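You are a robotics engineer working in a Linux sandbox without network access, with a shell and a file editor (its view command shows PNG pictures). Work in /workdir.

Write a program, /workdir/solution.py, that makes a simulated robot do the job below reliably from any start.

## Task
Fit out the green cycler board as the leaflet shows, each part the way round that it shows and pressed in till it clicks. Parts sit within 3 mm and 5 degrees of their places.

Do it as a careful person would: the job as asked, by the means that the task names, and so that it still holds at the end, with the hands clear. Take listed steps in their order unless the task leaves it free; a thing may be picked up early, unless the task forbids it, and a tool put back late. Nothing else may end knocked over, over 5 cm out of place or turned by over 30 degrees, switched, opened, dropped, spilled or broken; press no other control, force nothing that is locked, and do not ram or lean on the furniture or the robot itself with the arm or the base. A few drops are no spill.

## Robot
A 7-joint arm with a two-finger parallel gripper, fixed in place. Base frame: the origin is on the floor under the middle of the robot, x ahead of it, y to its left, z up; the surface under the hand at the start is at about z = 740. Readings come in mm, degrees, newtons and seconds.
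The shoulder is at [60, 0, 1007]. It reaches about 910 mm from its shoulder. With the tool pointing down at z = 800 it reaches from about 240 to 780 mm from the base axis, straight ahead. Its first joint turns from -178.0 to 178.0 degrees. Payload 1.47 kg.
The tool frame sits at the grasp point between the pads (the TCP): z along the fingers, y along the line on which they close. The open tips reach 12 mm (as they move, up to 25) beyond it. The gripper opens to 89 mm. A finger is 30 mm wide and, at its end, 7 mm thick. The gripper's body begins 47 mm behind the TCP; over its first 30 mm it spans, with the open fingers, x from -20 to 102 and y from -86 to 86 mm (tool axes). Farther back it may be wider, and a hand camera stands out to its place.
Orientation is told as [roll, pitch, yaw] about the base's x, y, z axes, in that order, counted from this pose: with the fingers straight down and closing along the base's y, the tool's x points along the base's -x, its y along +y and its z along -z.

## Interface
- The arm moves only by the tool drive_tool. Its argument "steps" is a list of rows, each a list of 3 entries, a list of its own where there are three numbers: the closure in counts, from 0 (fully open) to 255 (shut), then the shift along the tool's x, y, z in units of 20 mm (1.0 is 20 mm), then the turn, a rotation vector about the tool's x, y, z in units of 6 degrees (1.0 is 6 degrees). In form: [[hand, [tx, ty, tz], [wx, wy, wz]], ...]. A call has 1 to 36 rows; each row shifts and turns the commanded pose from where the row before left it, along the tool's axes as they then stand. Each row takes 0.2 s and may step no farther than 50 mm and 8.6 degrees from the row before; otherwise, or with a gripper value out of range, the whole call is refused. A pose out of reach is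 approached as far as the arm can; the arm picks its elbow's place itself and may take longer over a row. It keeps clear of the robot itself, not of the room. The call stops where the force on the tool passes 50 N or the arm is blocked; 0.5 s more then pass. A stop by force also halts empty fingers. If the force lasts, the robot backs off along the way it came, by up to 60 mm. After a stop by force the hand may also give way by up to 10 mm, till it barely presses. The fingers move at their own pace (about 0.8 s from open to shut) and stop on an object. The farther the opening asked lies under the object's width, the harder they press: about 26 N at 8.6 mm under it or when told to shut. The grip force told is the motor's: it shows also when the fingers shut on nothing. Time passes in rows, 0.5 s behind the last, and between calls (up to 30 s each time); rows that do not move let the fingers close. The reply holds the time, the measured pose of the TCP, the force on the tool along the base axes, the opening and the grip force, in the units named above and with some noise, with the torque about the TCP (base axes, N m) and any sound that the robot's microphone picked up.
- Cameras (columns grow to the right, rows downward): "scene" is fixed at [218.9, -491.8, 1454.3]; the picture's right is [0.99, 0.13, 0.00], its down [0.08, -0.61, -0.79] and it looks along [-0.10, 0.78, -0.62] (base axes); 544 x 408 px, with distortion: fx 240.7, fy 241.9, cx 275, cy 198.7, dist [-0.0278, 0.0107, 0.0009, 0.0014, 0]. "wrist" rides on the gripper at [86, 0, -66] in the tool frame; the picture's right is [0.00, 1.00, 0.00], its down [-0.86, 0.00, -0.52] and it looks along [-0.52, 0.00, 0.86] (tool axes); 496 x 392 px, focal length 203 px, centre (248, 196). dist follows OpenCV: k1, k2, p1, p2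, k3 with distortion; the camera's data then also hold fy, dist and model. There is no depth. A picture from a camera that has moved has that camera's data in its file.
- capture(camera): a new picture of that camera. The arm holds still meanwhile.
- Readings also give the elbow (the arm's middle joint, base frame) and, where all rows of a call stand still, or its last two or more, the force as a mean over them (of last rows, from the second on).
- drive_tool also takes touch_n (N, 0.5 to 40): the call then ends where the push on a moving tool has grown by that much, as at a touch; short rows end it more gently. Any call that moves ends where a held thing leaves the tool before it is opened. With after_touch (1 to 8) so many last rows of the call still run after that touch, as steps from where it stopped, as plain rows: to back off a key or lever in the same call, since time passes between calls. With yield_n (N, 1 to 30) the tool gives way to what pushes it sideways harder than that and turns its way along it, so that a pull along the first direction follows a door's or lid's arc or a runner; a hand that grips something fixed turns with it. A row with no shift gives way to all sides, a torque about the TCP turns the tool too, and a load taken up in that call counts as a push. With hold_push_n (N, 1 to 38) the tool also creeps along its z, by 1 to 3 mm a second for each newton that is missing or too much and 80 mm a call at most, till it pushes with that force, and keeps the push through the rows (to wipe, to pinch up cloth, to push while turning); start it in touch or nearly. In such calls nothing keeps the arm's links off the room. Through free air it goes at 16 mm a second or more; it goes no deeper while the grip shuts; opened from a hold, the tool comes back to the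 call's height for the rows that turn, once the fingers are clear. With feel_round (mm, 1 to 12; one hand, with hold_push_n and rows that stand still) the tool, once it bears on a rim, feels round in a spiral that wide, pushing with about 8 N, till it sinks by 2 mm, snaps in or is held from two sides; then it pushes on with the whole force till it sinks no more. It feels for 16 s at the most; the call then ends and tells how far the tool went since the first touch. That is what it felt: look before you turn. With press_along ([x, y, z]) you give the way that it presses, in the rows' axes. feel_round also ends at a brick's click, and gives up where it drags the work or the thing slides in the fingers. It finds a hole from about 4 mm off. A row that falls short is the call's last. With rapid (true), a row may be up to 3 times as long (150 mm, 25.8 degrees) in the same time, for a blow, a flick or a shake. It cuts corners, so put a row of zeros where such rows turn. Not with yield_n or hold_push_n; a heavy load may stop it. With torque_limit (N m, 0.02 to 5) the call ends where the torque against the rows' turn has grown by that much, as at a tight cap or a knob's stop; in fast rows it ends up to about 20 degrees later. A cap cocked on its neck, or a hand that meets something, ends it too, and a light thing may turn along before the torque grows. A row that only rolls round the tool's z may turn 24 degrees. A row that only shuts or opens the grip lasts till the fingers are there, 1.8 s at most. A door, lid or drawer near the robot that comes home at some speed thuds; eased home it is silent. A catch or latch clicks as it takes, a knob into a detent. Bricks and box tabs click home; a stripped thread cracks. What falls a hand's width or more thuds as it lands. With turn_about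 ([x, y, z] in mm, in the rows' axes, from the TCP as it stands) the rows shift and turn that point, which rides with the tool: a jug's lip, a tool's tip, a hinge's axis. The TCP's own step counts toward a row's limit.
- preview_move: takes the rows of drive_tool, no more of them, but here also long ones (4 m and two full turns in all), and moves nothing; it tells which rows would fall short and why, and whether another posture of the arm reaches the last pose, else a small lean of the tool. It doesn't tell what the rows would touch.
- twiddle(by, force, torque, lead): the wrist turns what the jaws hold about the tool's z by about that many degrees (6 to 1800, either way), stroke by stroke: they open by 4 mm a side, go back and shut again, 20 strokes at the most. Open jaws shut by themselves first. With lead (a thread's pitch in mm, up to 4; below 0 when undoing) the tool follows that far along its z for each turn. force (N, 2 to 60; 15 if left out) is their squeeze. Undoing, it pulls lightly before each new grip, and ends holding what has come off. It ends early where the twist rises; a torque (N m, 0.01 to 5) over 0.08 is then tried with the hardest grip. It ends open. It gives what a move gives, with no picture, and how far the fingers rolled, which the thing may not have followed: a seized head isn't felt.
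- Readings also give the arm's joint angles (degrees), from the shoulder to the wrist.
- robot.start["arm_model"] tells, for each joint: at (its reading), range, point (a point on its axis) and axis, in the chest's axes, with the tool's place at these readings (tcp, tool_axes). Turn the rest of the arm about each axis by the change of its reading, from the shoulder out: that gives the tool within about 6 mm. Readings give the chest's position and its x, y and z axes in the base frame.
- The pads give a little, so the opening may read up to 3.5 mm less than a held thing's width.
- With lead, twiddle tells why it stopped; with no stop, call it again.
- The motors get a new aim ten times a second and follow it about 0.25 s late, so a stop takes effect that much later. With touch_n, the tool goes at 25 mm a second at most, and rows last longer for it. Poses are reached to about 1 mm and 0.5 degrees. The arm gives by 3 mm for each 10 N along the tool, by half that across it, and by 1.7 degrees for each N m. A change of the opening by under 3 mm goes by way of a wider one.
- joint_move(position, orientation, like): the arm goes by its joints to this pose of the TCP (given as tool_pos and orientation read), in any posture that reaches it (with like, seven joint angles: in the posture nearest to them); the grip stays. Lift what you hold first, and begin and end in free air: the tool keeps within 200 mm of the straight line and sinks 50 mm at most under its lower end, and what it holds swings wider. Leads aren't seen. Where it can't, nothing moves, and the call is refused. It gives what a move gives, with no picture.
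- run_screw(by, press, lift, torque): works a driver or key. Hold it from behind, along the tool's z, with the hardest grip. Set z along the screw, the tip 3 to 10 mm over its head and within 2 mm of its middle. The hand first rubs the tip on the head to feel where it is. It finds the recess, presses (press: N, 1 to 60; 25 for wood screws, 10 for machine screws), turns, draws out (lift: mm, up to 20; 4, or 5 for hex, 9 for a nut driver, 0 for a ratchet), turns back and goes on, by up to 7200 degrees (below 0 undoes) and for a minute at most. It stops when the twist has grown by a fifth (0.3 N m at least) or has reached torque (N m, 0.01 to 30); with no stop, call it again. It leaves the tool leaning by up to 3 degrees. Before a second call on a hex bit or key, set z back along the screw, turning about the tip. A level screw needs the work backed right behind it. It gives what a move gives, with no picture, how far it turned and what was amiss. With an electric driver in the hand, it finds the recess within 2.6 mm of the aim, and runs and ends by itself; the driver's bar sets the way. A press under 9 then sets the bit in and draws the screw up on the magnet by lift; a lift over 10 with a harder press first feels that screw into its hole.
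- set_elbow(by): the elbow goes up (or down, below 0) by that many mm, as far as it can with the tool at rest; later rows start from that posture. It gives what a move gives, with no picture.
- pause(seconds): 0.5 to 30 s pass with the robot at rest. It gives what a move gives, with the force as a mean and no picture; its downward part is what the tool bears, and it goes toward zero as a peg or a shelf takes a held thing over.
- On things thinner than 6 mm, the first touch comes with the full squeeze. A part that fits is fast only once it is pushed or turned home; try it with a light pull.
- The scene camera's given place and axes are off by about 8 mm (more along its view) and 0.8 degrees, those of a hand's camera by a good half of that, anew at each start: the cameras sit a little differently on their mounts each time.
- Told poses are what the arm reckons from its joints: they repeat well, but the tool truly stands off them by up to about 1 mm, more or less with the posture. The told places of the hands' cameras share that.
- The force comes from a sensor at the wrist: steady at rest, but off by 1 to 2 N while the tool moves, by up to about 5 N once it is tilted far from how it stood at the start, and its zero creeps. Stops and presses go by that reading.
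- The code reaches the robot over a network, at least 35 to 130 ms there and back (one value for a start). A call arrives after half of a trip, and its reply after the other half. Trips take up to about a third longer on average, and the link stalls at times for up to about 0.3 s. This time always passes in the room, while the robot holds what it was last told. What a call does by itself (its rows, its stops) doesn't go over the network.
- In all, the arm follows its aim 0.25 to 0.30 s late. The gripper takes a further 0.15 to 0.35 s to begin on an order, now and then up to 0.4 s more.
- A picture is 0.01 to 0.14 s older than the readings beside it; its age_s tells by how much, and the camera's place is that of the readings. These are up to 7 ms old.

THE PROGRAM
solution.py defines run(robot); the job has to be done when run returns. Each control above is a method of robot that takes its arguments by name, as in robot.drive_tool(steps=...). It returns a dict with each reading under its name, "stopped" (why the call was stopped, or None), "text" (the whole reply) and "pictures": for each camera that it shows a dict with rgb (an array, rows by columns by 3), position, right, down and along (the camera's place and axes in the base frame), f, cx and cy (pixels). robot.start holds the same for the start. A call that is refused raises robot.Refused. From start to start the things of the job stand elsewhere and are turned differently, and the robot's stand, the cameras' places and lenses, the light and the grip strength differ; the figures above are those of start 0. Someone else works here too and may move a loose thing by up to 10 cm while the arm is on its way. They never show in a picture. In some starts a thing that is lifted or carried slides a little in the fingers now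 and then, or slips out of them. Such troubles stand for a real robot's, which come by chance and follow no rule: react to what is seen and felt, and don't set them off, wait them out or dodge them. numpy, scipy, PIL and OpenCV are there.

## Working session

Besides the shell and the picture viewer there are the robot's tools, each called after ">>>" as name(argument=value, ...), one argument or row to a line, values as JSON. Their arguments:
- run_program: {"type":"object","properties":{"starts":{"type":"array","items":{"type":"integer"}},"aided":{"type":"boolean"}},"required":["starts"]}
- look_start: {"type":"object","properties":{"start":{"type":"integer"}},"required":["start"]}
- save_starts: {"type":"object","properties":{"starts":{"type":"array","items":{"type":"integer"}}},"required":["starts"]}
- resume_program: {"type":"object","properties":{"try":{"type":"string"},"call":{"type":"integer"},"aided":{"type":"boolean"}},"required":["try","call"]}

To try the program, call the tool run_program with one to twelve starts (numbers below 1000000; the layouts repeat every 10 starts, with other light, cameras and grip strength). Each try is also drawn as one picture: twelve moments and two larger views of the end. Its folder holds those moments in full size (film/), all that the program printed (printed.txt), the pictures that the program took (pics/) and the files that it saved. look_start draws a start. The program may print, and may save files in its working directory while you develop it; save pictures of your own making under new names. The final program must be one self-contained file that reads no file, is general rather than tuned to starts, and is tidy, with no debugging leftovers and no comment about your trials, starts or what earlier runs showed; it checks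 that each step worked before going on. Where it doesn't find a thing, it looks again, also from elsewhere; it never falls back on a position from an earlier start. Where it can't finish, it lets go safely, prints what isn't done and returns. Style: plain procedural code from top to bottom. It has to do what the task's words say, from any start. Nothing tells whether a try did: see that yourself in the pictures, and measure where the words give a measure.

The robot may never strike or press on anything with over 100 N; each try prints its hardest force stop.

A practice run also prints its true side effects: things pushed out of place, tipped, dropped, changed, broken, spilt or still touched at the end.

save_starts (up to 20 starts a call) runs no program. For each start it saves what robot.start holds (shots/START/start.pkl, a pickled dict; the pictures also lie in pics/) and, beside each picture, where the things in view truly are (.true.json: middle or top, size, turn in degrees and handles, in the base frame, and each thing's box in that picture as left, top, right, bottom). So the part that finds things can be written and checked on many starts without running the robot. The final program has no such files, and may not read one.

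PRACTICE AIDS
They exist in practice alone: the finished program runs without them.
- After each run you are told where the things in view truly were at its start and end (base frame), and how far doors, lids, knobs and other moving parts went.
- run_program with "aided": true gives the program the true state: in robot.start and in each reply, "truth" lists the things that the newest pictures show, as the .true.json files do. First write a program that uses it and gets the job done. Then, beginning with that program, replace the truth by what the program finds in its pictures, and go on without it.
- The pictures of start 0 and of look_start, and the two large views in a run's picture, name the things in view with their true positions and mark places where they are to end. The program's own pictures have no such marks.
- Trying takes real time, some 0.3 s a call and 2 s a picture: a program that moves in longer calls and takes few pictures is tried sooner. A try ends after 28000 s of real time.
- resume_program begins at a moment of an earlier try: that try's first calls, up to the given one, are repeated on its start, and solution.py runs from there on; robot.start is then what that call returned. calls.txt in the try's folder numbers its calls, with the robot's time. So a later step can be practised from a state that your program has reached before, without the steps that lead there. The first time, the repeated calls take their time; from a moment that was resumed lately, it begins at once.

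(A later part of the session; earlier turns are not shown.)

```bash
cd /workdir; wc -l src/*.py; cat src/k_job.py
```

```text
   166 src/a_shapes.py
   123 src/b_edges.py
    29 src/c_hand.py
   107 src/d_board.py
    88 src/d_parts.py
   146 src/e_arm.py
   123 src/f_colours.py
   285 src/g_find.py
   205 src/h_room.py
   205 src/i_look.py
   217 src/j_grips.py
   418 src/k_job.py
  2112 total


# ---------------------------------------------------------------- the job

PUSH, MOST_JOLTS = 22, 4


def holds(plan):
    return plan.width - 4.5 < S.opening < plan.width + 2.5


def back_off(opening):
    """Lets go and draws the fingers out."""
    S.held, start = None, S.tool
    set_opening(opening)
    move(start, raised(start, 42), stride=12)


def lower():
    """Lowers what the hand holds until it rests on something."""
    move(shift(0, 0, S.board[2, 3] - S.tool[2, 3]) @ S.tool, stride=5, touch_n=4)


def ease(idle):
    """Gives way to the force on the tool until little of it is left."""
    for _ in range(3):
        force = S.force - idle
        if np.linalg.norm(force) > 4:
            move(shift(0.12 * (force + S.tool[:3, 2] * (force @ S.tool[:3, 2]))) @ S.tool, stride=2)


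def overhang(part):
    """The shift that takes a part out from under the board's edge, where it may lie with a corner."""
    points, half = apply(inv(S.board) @ part.pose, part.shape.rim), BOARD.pieces[0].half[:2]
    axis = np.argmax(np.abs(points.mean(0)[:2]) - half)
    inside = half + 1.5 - np.abs(points[points[:, 2] < 14.5, :2])
    return S.board[:3, axis] * np.sign(points[:, axis].mean()) * min(inside[inside.min(1) > 0, axis].max(initial=0), 9)


def still_there(part):
    """Takes a last look at a part from over it. Whether it lies as it did."""
    before, view = part.pose, stage(photograph())
    review(view)
    if not any(other is part for other in S.loose):
        return False
    if not track(part, view):
        part.sure, part.views = 0.6, [view]
        return False
    if not part.shape.round and len(part.views) > 2 and not getattr(part, "checked", False):
        tracked, part.checked = part.pose, True
        refit(part, part.views)
        part.pose = tracked if same_pose(part.shape, tracked, part.pose, 2.5, 8) else part.pose
    return same_pose(part.shape, before, part.pose, 2, 5)


def allow_for_skew(part, plan, goal):
    """Tells from the opening how far a part that was taken askew has turned in between the fingers."""
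    square = goal @ inv(plan.grip)
    poses = nudged(square, np.linspace(0, 1, 13)[:, None] * offset(square, part.pose))
    spans = np.ptp(apply(poses, part.shape.corners) @ goal[:3, 1], axis=1)
    best = np.abs(spans - S.opening).argmin()
    plan.grip, plan.width = inv(poses[best]) @ goal, spans[best]


def burdened(idle):
    """Whether more hangs on the hand than a part."""
    return idle.force[2] - S.force[2] > 2.2 or np.linalg.norm(S.torque - idle.torque) > 0.2


def comes_free(part, plan, idle):
    """Lifts a gripped part. Whether it is clear of what it lay on. One that sticks in its holder is left to draw out under the holder's weight."""
    start, out, patience = S.tool, shift(overhang(part)), 80
    for goals in ([out @ raised(start, 1), out @ raised(start, 16)], [out @ raised(start, 28)]):
        if drive(rows_through(goals, 4) + still(4))["stopped"]:
            return False
        if burdened(idle) or out[:3, 3].any() or np.linalg.norm(S.torque - idle.torque) > 0.12: note("lifted", out[:3, 3].round(1), S.opening, (S.force - idle.force).round(1), "%.2f" % np.linalg.norm(S.torque - idle.torque))  #DEV
        while patience and holds(plan) and burdened(idle) and idle.force[2] - S.force[2] < 11:
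            take_reading(S.robot.pause(seconds=5))
            patience -= 1
            if patience % 10 == 9: note("hang", S.force.round(1), S.opening)  #DEV
        if burdened(idle) or not holds(plan):
            return False
    return True


def wedged(part):
    """Whether a part has its pins in a foam holder without sitting squarely on it. A hard grip would only jam it further."""
    for holder in S.holders:
        T, edge = inv(holder) @ part.pose, HOLDER.pieces[0].mid + HOLDER.pieces[0].half
        points = apply(T, part.shape.corners)
        sunk = (np.abs(points[:, :2]) < edge[:2] - 4).all(1) & (points[:, 2] < edge[2] - 2)
        if sunk.any() and T[2, 2] > 0.98 and not part.shape.round:
            return np.abs(T[:2, 0]).min() > 0.05 or (np.abs(points[:, :2]) > edge[:2] + 4).any()
    return False


def rattle(plan):
    """Works a part loose between slack fingers, which nudge it upward from either side in turn."""
    note("rattle")  #DEV
    S.rattles, jolts = S.rattles + 1, S.jolts
    set_opening(plan.width + 2.5)
    drive([[S.closure, [0, side, down], [0, 0, 0]] for side, down in ((0.2, -0.3), (-0.2, 0.3), (-0.2, -0.3), (0.2, 0.3)) * 27])
    S.jolts = jolts


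def grasp(part, plan, goal, idle):
    """Shuts the fingers on a part and lifts it. Whether it is in the hand."""
    S.rattles = 0
    set_opening(0)
    if abs(S.opening - plan.width) > 1: note("shut", S.opening, plan.width, S.force.round(1))  #DEV
    if S.opening > plan.width + 1.5 and not plan.seated and not part.shape.round:
        allow_for_skew(part, plan, goal)
    if not holds(plan):
        return False
    S.held, plan.grip, start = part, plan.grip @ inv(goal) @ S.tool, S.tool
    S.load = inv(plan.grip)
    if comes_free(part, plan, idle):
        return True
    if holds(plan):
        move(raised(start, 1.5), stride=4)
    return False


def pick_up(part, plan):
    """Takes a part as planned. Whether it is in the hand."""
    before, tips = part.pose, apply(plan.pick, finger_points(plan.openings[0], 99))
    height = max(apply(before, part.shape.corners)[:, 2].max() + 12 - tips[:, 2].min(), 20)
    aim_opening(plan.openings[0])
    if not travel(raised(plan.pick, height)):
        S.failures.append(plan.pick)
        return False
    if not still_there(part):
        return False
    goal = shift(middle_of(part) - apply(before, part.shape.body.mid)) @ plan.pick if part.shape.round else part.pose @ inv(before) @ plan.pick
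    move(raised(goal, height - 8))
    settle(raised(goal, height - 8), 0.5)
    drive(still(3))
    idle = SimpleNamespace(force=S.force, torque=S.torque)
    move(goal, stride=5, touch_n=6)
    if not alike(S.tool, goal, 1.5): note("down", show6(goal, S.tool), S.force.round(1))  #DEV
    if alike(S.tool, goal, 2.5) and S.rattles < 2 and wedged(part):
        rattle(plan)
    elif alike(S.tool, goal, 2.5) and grasp(part, plan, goal, idle):
        return True
    else:
        S.failures.append(plan.pick)
    back_off(plan.openings[0])
    part.sure, part.views = 0.6, []
    return False


def hover_over(part, plan, height):
    """Brings the held part over its place and sees how it sits in the hand. Gives the view, or None if the part is not there."""
    if not travel(shift(0, 0, height) @ plan.target @ plan.grip) or not holds(plan):
        return None
    view = stage(photograph())
    plan.grips = fit_in_hand(part, view, plan.grip)
    plan.grip = plan.grips[0]
    return view


def set_down_at(part, plan):
    """Sets the held part down at a rest, and looks how it lies."""
    taken = plan.grip
    if hover_over(part, plan, 22) is None:
        return False
    goal = plan.target @ plan.grip if angle_between(taken, plan.grip) < 15 else plan.target @ taken
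    goal = shift(UP * (apply(plan.target, part.shape.corners)[:, 2].min() - apply(goal @ inv(plan.grip), part.shape.corners)[:, 2].min())) @ goal
    move(shift(0, 0, 7) @ goal, stride=10)
    move(shift(0, 0, -4) @ goal, stride=2, touch_n=3)
    note("set down", show6(goal, S.tool)[:3], S.force.round(1))  #DEV
    part.pose = set_down(part.shape, (S.tool @ inv(plan.grip))[None])[0]
    back_off(plan.openings[1])
    part.views, part.checked = [], True
    part.sure, part.lead = (1, 1) if track(part, stage(photograph())) else (0.6, 0)
    return True


def put_away(part, plan):
    """Sets down a held part that cannot go where it was to go, to be looked at anew."""
    part.pose, shape, others = S.tool @ inv(plan.grip), part.shape, [other for other in S.loose if other is not part]
    faces = steady_faces(shape)
    costs = awkwardness(np.array([resting_on(shape, face, S.board[:3, 3] + UP) @ plan.grip for face in faces]), np.full(len(faces), plan.width))
    for face in faces[np.argsort(costs)[:np.isfinite(costs).sum()]]:
        rest = choose_rest(room_for(placed(others)), part, others, face, *[(plan.grip, plan.width)] * 2) if holds(plan) else None
        if rest is not None:
            plan.target, plan.openings = rest[0] @ inv(plan.grip), (0, rest[1])
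            if set_down_at(part, plan):
                part.lead = 0
                return
    if holds(plan):
        over = aloft(pose(S.tool[:3, :3], min(S.rests, key=lambda rest: np.linalg.norm(rest - S.board[:3, 3]), default=on_board(0, -130))))
        if not travel(over):
            pass_through([aloft(S.tool), over])
        lower()
    part.pose = S.tool @ inv(plan.grip)
    back_off(min(plan.width + 12, OPENINGS[-1]))
    lose(part)


def caught():
    """Whether the held part is stopped both ways along the pads, as it is in its socket and not beside it."""
    start, way, stops = S.tool, unit(np.cross(S.tool[:3, 1], UP)), []
    for sign in (1, -1):
        stops.append(move(shift(3.5 * sign * way) @ start, stride=0.7, touch_n=4)["stopped"])
        move(start, stride=2)
    note("caught", [bool(stop) for stop in stops])  #DEV
    return all(stops)


def feel_in(part, plan, goal):
    """Lowers the held part to its seat, feeling for the socket, and presses. Whether it went in."""
    entry, latched, over = part.shape.entry, S.latched, shift(0, 0, part.shape.entry + 4) @ goal
    move(shift(0, 0, 6) @ over, over, stride=8)
    settle(over)
    idle = S.force
    move(shift(0, 0, -1) @ goal, stride=2, touch_n=4)
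    note("touch", spot(S.tool, goal) @ np.kron(np.eye(2), goal[:3, :3].T @ S.board[:3, :3]), S.force.round(1), S.latched - latched)  #DEV
    if S.latched <= latched and (S.tool - goal)[2, 3] > 1.5:
        drive(still(10), hold_push_n=12, feel_round=4, press_along=(-UP @ S.tool[:3, :3]).tolist())
        note("felt", spot(S.tool, goal) @ np.kron(np.eye(2), goal[:3, :3].T @ S.board[:3, :3]), S.force.round(1), S.latched - latched)  #DEV
    if S.latched <= latched and (S.tool - goal)[2, 3] < entry - 1:
        move(shift(0, 0, -9 - (S.tool - goal)[2, 3]) @ S.tool, stride=1, touch_n=PUSH)
        note("pushed", spot(S.tool, goal) @ np.kron(np.eye(2), goal[:3, :3].T @ S.board[:3, :3]), S.force.round(1), S.latched - latched)  #DEV
    ease(idle)
    if S.latched > latched or ((S.tool - goal)[2, 3] < entry - 4 and holds(plan) and caught()):
        return True
    move(shift(0, 0, entry + 10 - (S.tool - goal)[2, 3]) @ S.tool, stride=4)
    return False


def press_in(part, plan):
    """Puts the held part into its socket. Whether it went in."""
    view = hover_over(part, plan, part.shape.entry + 14)
    if view is None or len(plan.grips) < 2:
        return False
    seat, room = board_here(view) @ inv(S.board) @ plan.target, room_for(placed(S.loose, part))
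    for grip in plan.grips:
        if holds(plan) and depths_in(room.fingers, (seat @ grip)[None], finger_points(plan.width, 4))[0, 0] < 2 and feel_in(part, plan, seat @ grip):
            return True
    return False


def standing(part, seat):
    """Looks how far a part stands over its seat; None if it is not in that seat the right way round."""
    view, shape = stage(photograph()), part.shape
    part.pose = board_here(view) @ inv(S.board) @ seat
    views = close_views([view], part)
    if not views:
        return None
    Ts = np.array([part.pose @ shift(0, 0, z) @ turn("z", a) for z in np.arange(0, shape.entry + 1, 1.5) for a in (0, 180)])
    S.held = part
    T = best_of(views, shape, Ts, 1, True)
    fit = judge(views, shape, refine(views, shape, T, [2, 2, 2], (T[0], stiffness((0.3, 0.3, 2), 0.6))))
    S.held = None
    note("standing", spot(fit.pose, part.pose)[[0, 1, 2, 5]], "c%.2f e%.2f" % (fit.colour, fit.edges))  #DEV
    keep_fit(view, fit)  #DEV
    return (fit.pose - part.pose)[2, 3] if fit.sure > 0.55 and same_pose(shape, part.pose, fit.pose, 15, 10) else None


def press_on(part, seat):
    """Presses on a part with the shut fingertips, held across it."""
    top = apply(seat, (0, 0, part.shape.height))
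    tools = np.array([shift(top + UP * fingertip(0)) @ pose(S.board[:3, :3]) @ turn("z", a) @ pose(FINGERS_DOWN) for a in range(0, 360, 30)])
    joints, good = postures(tools)
    costs = crowding(room_for(placed(S.loose, part)), shift(0, 0, 2) @ tools, 0) + strain(joints, tools) + np.abs(tools[:, :3, 0] @ S.board[:3, 0]) + 99 * ~good
    aim_opening(0)
    goal = tools[np.argmin(costs)]
    if costs.min() < 99 and travel(shift(0, 0, part.shape.entry + 8) @ goal):
        drive(still(3))
        move(shift(0, 0, -1) @ goal, stride=3, touch_n=4)
        move(shift(0, 0, -11 - (S.tool - goal)[2, 3]) @ S.tool, stride=1, touch_n=PUSH + 6)
        note("pressed on", spot(S.tool, goal), S.force.round(1), S.latched, len(S.fitted))  #DEV
        move(shift(0, 0, 20) @ S.tool, stride=10)
        back_off(60)


def make_fast(part, seat, latched):
    """Makes sure, by eye and by ear, that a part which stands in its socket is home: more must be latched than before."""
    height = standing(part, seat)
    for _ in range(2):
        if height is not None and (S.latched <= latched or height > 2.5):
            press_on(part, seat)
            height = standing(part, seat)
    if height is None or height > 2.5:
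        part.sure, part.views = 0.6, []
        return False
    S.loose, part.pose = [other for other in S.loose if other is not part], seat
    S.fitted.append(part)
    lay_ground()
    return True


def carry_out(part, plan, seat):
    """Makes one planned move. Whether the part is fitted after it."""
    grips = S.grips[part.shape.name]
    plan.width, plan.grip = grips.widths[plan.number], grips.tools[plan.number]
    plan.target = plan.place @ inv(plan.grip)
    note("plan", part.shape.name, "%.1f" % plan.cost, "seat" if plan.seated else "rest", spot(part.pose), "tilt", tilt_of(plan.pick).round(), tilt_of(plan.place).round(), np.round(plan.openings, 1), "carry %.1f press %.1f" % (grips.carry[plan.number], grips.press[plan.number]))  #DEV
    if not pick_up(part, plan):
        return False
    latched = S.latched
    if plan.seated and press_in(part, plan):
        back_off(plan.openings[1])
        return make_fast(part, seat, latched)
    if plan.seated or not set_down_at(part, plan):
        S.failures += [plan.place] if holds(plan) else []
        put_away(part, plan)
    return False


def in_the_way(part, seat):
    """The loose parts that lie on the board near a seat."""
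    return [other for other in S.loose if other is not part and (np.abs(apply(inv(S.board), middle_of(other))[:2]) < BOARD.pieces[0].half[:2] + 5).all()
            and np.linalg.norm((middle_of(other) - seat[:3, 3])[:2]) < 110 and other.tries < 4]


def fit_part(shape, seat):
    """Brings a part of this kind to its seat. Whether it is fitted."""
    S.failures, S.rattles = [], 0
    for _ in range(16):
        if S.traces or not any(part.shape is shape for part in S.loose):
            look_again(shape)
        choice = [part for part in S.loose if part.shape is shape]
        if not choice or min(part.tries for part in choice) > 9 or S.jolts >= MOST_JOLTS:
            return False
        part = min(choice, key=lambda part: (np.linalg.norm(middle_of(part) - seat[:3, 3]) > 40, part.tries // 3, -part.pose[2, 2]))
        mover = next(iter(in_the_way(part, seat)), part)
        mover.tries += 1
        if not examine(mover):
            continue
        if mover is part and part.tries < 7 and np.linalg.norm((part.pose - seat)[:2, 3]) < 2 and same_pose(shape, part.pose, seat, 14, 8):
            latched = S.latched
            press_on(part, seat)
            if make_fast(part, seat, latched - 1):
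                return True
            continue
        home = seat if mover is part else S.board @ shift(next(at for kind, at in STEPS if kind is mover.shape))
        plan = plan_move(mover, home, [other for other in S.loose if other is not mover], mover is not part)
        if plan is None:
            note("no plan", mover.shape.name, spot(mover.pose))  #DEV
            mover.sure = min(mover.sure, 0.7)
        elif carry_out(mover, plan, seat):
            return True
    return False


def is_taken(at):
    return any(np.linalg.norm(part.pose[:3, 3] - on_board(*at)) < 5 for part in S.fitted)


def check_board():
    """While fewer parts are latched than fitted: strikes off those that are no longer in their seats, and presses on the others."""
    views = [view for x in (-90, 0, 90) for view in looks_at(on_board(x, 0, 40), [(90, 25)], 180, 120)]
    covered = [CONVERTER] * any(part.shape is HEAT_SINK for part in S.fitted)
    exposed = [part for part in S.fitted if all(part.shape is not shape for shape in covered)]
    for part in [part for part in exposed if sum(gone(part, view) for view in views) > 1]:
        note("looks gone", part.shape.name)  #DEV
        if S.latched < len(S.fitted):
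            lose(part)
    lay_ground()
    for part in exposed[::-1]:
        if S.latched < len(S.fitted) and is_taken(apply(inv(S.board), part.pose[:3, 3])) and S.jolts < MOST_JOLTS:
            press_on(part, part.pose)
    note("checked", len(S.fitted), S.latched)  #DEV


def take_bearings(start):
    """Finds the board, the holders, the parts and the free places on the bench. Whether the board was found."""
    views = find_board(start)
    if views is None:
        return False
    views += survey(0)
    furnish(S.board, find_holders(views))
    views = [stage(view) for view in views]
    take_stock(views, BENCH, 0.55)
    S.clutter = map_clutter(views)
    S.rests = find_rests(views)
    lay_ground()
    note("stock", len(S.loose), len(S.rests), show6(np.eye(4), S.mount))  #DEV
    return True


def fit_out():
    """Goes through the leaflet's steps, and once more through those that are left."""
    for _ in range(2):
        for part in S.loose:
            part.tries = 0
        for shape, at in STEPS:
            bears = shape is not HEAT_SINK or any(part.shape is CONVERTER for part in S.fitted)
            if not is_taken(at) and bears and S.jolts < MOST_JOLTS:
                note("==== step", [a for _, a in STEPS].index(at), shape.name)  #DEV
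                fit_part(shape, S.board @ shift(at))
        check_board()
        if len(S.fitted) == len(STEPS):
            return


def run(robot):
    vars(S).update(robot=robot, arm=read_arm(robot.start), bias=np.zeros(3), pictures=0, closure=0, latched=0, jolts=0, mount=np.eye(4), tint=np.zeros(3),
                   held=None, loose=[], fitted=[], mistakes=[], traces=[], failures=[], grips={}, clutter=np.zeros(MAP_SIZE, np.float32))
    take_reading(robot.start)
    try:
        if not take_bearings(robot.start):
            print("Not done: the board was not found, so no part is fitted.")
            return
        fit_out()
    except (robot.Refused, ValueError) as trouble:
        import traceback; note(traceback.format_exc())  #DEV
        print(f"Stopped early: {trouble}")
        if S.held:
            lower()
            back_off(min(S.opening + 12, OPENINGS[-1]))
    move(aloft(S.tool))
    for shape, at in STEPS:
        if not is_taken(at):
            print(f"Not done: the {shape.name} at x = {at[0]}, y = {at[1]} mm on the board.")
    finish()  #DEV
```

```bash
cd /workdir; cat src/e_arm.py; cat dev/exp_pinch2.py; cat dev/dbg_tail.py; cat dev/final.sh dev/dbg.sh dev/build.sh
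```

```text
# ---------------------------------------------------------------- the arm

FINGERS_DOWN = np.diag([-1.0, 1.0, -1.0])
CAMERA_IN_TOOL = (86.4, 0, -66.2)
COUNTS, OPENINGS = (255, 220, 190, 160, 130, 100, 50, 0), (0, 11.9, 22.7, 32.8, 43.9, 54, 72, 88.9)


def read_arm(start):
    arm, chest = start["arm_model"], pose(np.array(start["chest axes"]).T, start["chest position"])
    axes = unit(np.array(arm["axis"]) @ chest[:3, :3].T)
    tool = chest @ pose(Rotation.from_matrix(np.array(arm["tool_axes"]).T).as_matrix(), arm["tcp"])
    return SimpleNamespace(at=np.radians(arm["at"]), range=np.radians(arm["range"]), points=apply(chest, arm["point"]), axes=axes,
                           cross=np.cross(np.eye(3), axes[:, None]), tool=tool)


def forward(joints):
    """For each row of joint angles: the tool's pose, and a point and the direction of each joint's axis."""
    arm = S.arm
    T, points, axes = np.tile(np.eye(4), (len(joints), 1, 1)), [], []
    for k, change in enumerate((joints - arm.at).T[:, :, None, None]):
        points.append(T[:, :3, :3] @ arm.points[k] + T[:, :3, 3])
        axes.append(T[:, :3, :3] @ arm.axes[k])
        T[:, :3, :3] = T[:, :3, :3] @ (np.eye(3) + np.sin(change) * arm.cross[k] + (1 - np.cos(change)) * (arm.cross[k] @ arm.cross[k]))
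        T[:, :3, 3] = points[-1] - T[:, :3, :3] @ arm.points[k]
    return T @ arm.tool, np.stack(points, 1), np.stack(axes, 1)


def bearing_of(tools):
    return np.arctan2(tools[:, 1, 3] - S.arm.points[0, 1], tools[:, 0, 3] - S.arm.points[0, 0])


def solve_joints(tools, joints, rounds=40):
    """Joint angles near the given ones that reach the tool poses with the elbow up, and whether they do."""
    bearing = bearing_of(tools)
    low, high = (S.arm.range + (0.12, -0.12)).T
    for n in range(rounds):
        reached, points, axes = forward(joints)
        turned = Rotation.from_matrix(tools[:, :3, :3] @ reached[:, :3, :3].transpose(0, 2, 1)).as_rotvec()
        error = np.hstack([(tools - reached)[:, :3, 3] / 300, turned])
        J = np.concatenate([np.cross(axes, reached[:, None, :3, 3] - points) / 300, axes], 2)
        wish = np.zeros_like(joints)
        if n < rounds - 8:
            wish[:, 0], wish[:, 2] = 0.2 * (bearing - joints[:, 0]), -0.2 * joints[:, 2]
        for _ in range(2):
            rest = error[..., None] - J.transpose(0, 2, 1) @ wish[..., None]
            step = wish + (J @ np.linalg.solve(J.transpose(0, 2, 1) @ J + 1e-3 * np.eye(6), rest))[..., 0]
            J[((joints <= low) & (step < 0)) | ((joints >= high) & (step > 0))] = 0
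        step *= 0.5 / np.maximum(np.abs(step).max(1, keepdims=True), 0.5)
        joints = np.clip(joints + step, low, high)
    return joints, np.linalg.norm(error, axis=1) < 2e-3


def strain(joints, tools):
    """How far postures are from plain ones, with the elbow over the line to the tool and the joints clear of their stops."""
    near_stops = (0.45 - np.abs(joints[..., None] - S.arm.range)).clip(0).sum((1, 2)) + (-0.5 - joints[:, 5]).clip(0) + 4 * (joints[:, 3] - 2.8).clip(0)
    return (joints[:, 0] - bearing_of(tools)) ** 2 + 0.3 * joints[:, 2] ** 2 + 0.1 * joints[:, 4] ** 2 + 2 * near_stops


def postures(tools):
    """A plain posture for each tool pose, and whether there is one."""
    seeds = np.array([[[bearing, 0, 0, 1.6, 0, 1.4, roll] for roll in (-1.8, 1.8)] for bearing in bearing_of(tools)])
    joints, good = solve_joints(np.repeat(tools, 2, 0), seeds.reshape(-1, 7))
    best = np.where(good, strain(joints, np.repeat(tools, 2, 0)), np.inf).reshape(-1, 2).argmin(1) + 2 * np.arange(len(tools))
    return joints[best], good[best]


def take_reading(reply):
    S.tool = pose(Rotation.from_euler("xyz", reply["orientation"], degrees=True).as_matrix() @ FINGERS_DOWN, reply["tool_pos"] + S.bias)
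    S.joints, S.opening, S.force, S.torque = np.radians(reply["joint angles"]), reply["opening"], np.array(reply["ft_force"]), np.array(reply["ft_torque"])
    heard, stopped = str(reply.get("heard")), str(reply["stopped"])
    S.latched += heard.count("snap") + heard.count("click") - heard.count("pop")
    S.jolts += "passed its limit" in stopped or "blocked" in stopped
    if reply["stopped"] or reply.get("heard"): note("   >", str(reply["stopped"]).split(";")[0].replace("the force on the tool", "F")[:70], reply.get("heard"), S.force.round(1), S.opening)  #DEV
    return reply


def rows_through(goals, stride):
    rows, here = [], S.tool
    for goal in goals:
        whole = offset(here, goal)
        n = int(max(1, np.ceil(np.linalg.norm(whole[:3]) / stride), np.ceil(np.degrees(np.linalg.norm(whole[3:])) / 8)))
        between = nudged(here, np.arange(n + 1)[:, None] / n * whole)
        rows += [[S.closure, (step[:3] / 20).tolist(), (np.degrees(step[3:]) / 6).tolist()] for step in offset(between[:-1], between[1:])] + still(1)
        here = goal
    return rows


def still(count):
    return [[S.closure, [0, 0, 0], [0, 0, 0]]] * count


def drive(rows, **options):
    for first in range(0, len(rows), 36):
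        reply = take_reading(S.robot.drive_tool(steps=rows[first:first + 36], **options))
        if reply["stopped"]:
            break
    return reply


def move(*goals, stride=30, **options):
    """Takes the tool through these poses on straight lines."""
    return drive(rows_through(goals, stride), **options)


def settle(goal, within=0.3):
    """Takes out what is left between the tool and a pose that it has all but reached."""
    for _ in range(4):
        left = offset(S.tool, goal)
        if np.linalg.norm(left[:3]) < within and np.degrees(np.linalg.norm(left[3:])) < within:
            break
        move(goal)


def aim_opening(width):
    S.closure = int(round(np.interp(width, OPENINGS, COUNTS)))


def set_opening(width):
    aim_opening(width)
    drive(still(1))
    drive(still(2))


def swing(goal, joints):
    angles = Rotation.from_matrix(goal[:3, :3] @ FINGERS_DOWN).as_euler("xyz", degrees=True)
    return take_reading(S.robot.joint_move(position=(goal[:3, 3] - S.bias).tolist(), orientation=angles.tolist(), like=np.degrees(joints).tolist()))


def photograph():
    drive(still(1))
    return view_of(S.robot.capture(camera="wrist")["pictures"]["wrist"])


def view_of(picture):
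    """A picture of the hand camera, made ready for measuring. The tool's readings are brought into line with the camera's place."""
    S.pictures += 1
    drift = (picture["position"] - apply(S.tool, CAMERA_IN_TOOL)).clip(-2, 2) / min(S.pictures, 10)
    S.bias, S.tool = S.bias + drift, shift(drift) @ S.tool
    view = SimpleNamespace(rgb=picture["rgb"], f=picture["f"], centre=np.array([picture["cx"], picture["cy"]]) - 0.5, lens=None,
                           told=camera_pose(picture), tool=S.tool, opening=S.opening)
    view.cam = view.told @ S.mount
    view.depth = hand_depths(view)
    keep(view)  #DEV
    return view
def now(robot):
    r=robot.capture(camera="wrist"); e=[e for e in r.get("truth") or [] if "conv" in e["name"]][0]
    d=(np.array(e["centre"])-(781,95,760))@B
    return shift(e["centre"][0],e["centre"][1],757)@turn("z",e["yaw"]), "%d/%d z%d y%d t%d"%(*d.round(),e["yaw"]+131,e["tilt"]), e
def wide(P,x,z,a,w): 
    return max([P@shift(x,0,z)@pose(FINGERS_DOWN)@turn("y",s*a)@shift(0,0,-fingertip(w)) for s in (1,-1)],key=lambda T:T[:2,2]@T[:2,3])
def long(P,x,z,w,a=0):
    return max([P@shift(x,0,z)@turn("z",s)@pose(FINGERS_DOWN)@turn("y",b)@shift(0,0,-fingertip(w)) for b in (a,-a) for s in (90,-90)],key=lambda T:T[:2,2]@T[:2,3]-0.1*T[:2,0]@T[:2,3])
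def run2(robot):
    global T0
    setup_exp(robot); n=which()
    P=shift(781,95,757)@turn("z",-131); out=["EXP %d"%n]
    W=58; G=lambda a=0: long(P@turn("z",a),0,2,58,6)
    T0=G(); approach(T0,W+10)
    def look(tag):
        nonlocal P
        P,s,e=now(robot); out.append(tag+s); return e
    def up(T,w): set_opening(w); C[0]=S.tool; go(shift(0,0,35)@T,10)
    def lift(a=0):
        T=G(a); aim_opening(W+10); go(shift(0,0,30)@T,10); drive(still(3)); f0,t0=S.force,S.torque; go(T); set_opening(0); free=True
        for h in (16,28):
            if free: move(shift(0,0,h)@T,stride=4); drive(still(6)); free=S.opening>53 and f0[2]-S.force[2]<2.2 and np.linalg.norm(S.torque-t0)<0.2
        if S.opening>53: move(shift(0,0,1)@T,stride=4)
        up(T,W+10); look("FREE " if free else "lift "); return free
    if lift(-3): _print(out); return
    w0,push=78,15
    for j in range(4):
        T=long(P,w0/2-31,0,w0,6); aim_opening(w0); go(shift(0,0,30)@T,10); go(shift(0,0,4)@T); go(shift(0,0,-4)@T,2,touch_n=4)
        drive(still(8),hold_push_n=push)
        for w in (68,62):
            aim_opening(w); r=drive(still(20),hold_push_n=push); e=look("o%.0f F%.0f "%(S.opening,(S.force@B)[1]))
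        aim_opening(w0); move(shift(0,0,5)@T); up(T,w0); look("off ")
        if lift(): break
    _print(" | ".join(out),"hits",len(HITS))
def run(robot):
    try: run2(robot)
    except SystemExit: pass


# ---- dev only
import pickle, time
np.set_printoptions(precision=1, suppress=True, linewidth=200)
KEPT, FITS, T0, LOG = [], [], time.process_time(), []
def note(*a):
    line = "%4.0f #%d " % (getattr(S, "now", 0), len(KEPT) - 1) + " ".join(str(x) for x in a)
    if hasattr(S, "robot"):
        with open("log.txt", "a") as f: print(line, file=f)
    elif getattr(S, "verbose", 0): print(line)
def show6(A, B): return offset(A, B) * [1, 1, 1, 57.3, 57.3, 57.3]
def spot(T, ref=None):
    if ref is not None: return show6(ref, T)
    M = inv(S.board) @ T
    return "%s t%.0f y%.0f" % (M[:3, 3].round(), np.degrees(np.arccos(np.clip(M[2, 2], -1, 1))), np.degrees(np.arctan2(M[1, 0], M[0, 0])))
def keep(view):
    view.n = len(KEPT)
    KEPT.append(dict(rgb=view.rgb, f=view.f, centre=view.centre, told=view.told, tool=view.tool, opening=view.opening,
                     loose=[(p.shape.name, p.pose) for p in S.loose], fitted=[(p.shape.name, p.pose) for p in S.fitted]))
def keep_fit(view, fit): FITS.append((view.n, fit.shape.name, fit.pose))
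def keep_due(view, due):
    if view.n < len(KEPT): KEPT[view.n]["due"] = due
def finish():
    pickle.dump(dict(views=KEPT, fits=FITS, board=S.board, mount=S.mount, holders=[T for _, T in S.fixtures[5:]], clutter=S.clutter, rests=getattr(S, "rests", [])), open("out.pkl", "wb"))
    note("end; cpu %.0f" % (time.process_time() - T0), "fitted", len(S.fitted))
def photograph():
    drive(still(1)); r = S.robot.capture(camera="wrist"); v = view_of(r["pictures"]["wrist"]); KEPT[-1]["truth"] = r.get("truth"); return v
_take, _run = take_reading, run
class Abort(BaseException): pass
HITS = []
def take_reading(reply):
    S.now = reply.get("t", 0)
    _take(reply)
    if "passed its limit" in str(reply["stopped"]) or "blocked" in str(reply["stopped"]): HITS.append(1)
    S.calls = getattr(S, "calls", 0) + 1
    if S.calls > 2400 or len(HITS) >= MAX_HITS or S.now > MAX_TIME or len(KEPT) > MAX_PICS:
        try: view_of(S.robot.capture(camera="wrist")["pictures"]["wrist"])
        except Exception: pass
        raise Abort("hits %d t %.0f pics %d" % (len(HITS), S.now, len(KEPT)))
    return reply
MAX_HITS, MAX_TIME, MAX_PICS = 5, 3400, 280
def run(robot):
    try: _run(robot)
    except Abort as e:
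        note("ABORT", e); print("ABORT", e); finish()
    except Exception:
        import traceback; note(traceback.format_exc()); finish(); raise
#!/bin/bash
cd /workdir; cat src/*.py | grep -v '#DEV$' > solution.py; python -c "import solution"; wc -l solution.py
#!/bin/bash
cd /workdir; dev/build.sh; cp dev/sol.py solution.py; python -c "import ast;ast.parse(open('solution.py').read())"; python -m pyflakes solution.py 2>/dev/null
#!/bin/bash
cd /workdir; cat src/*.py dev/dbg_tail.py > dev/sol.py
```

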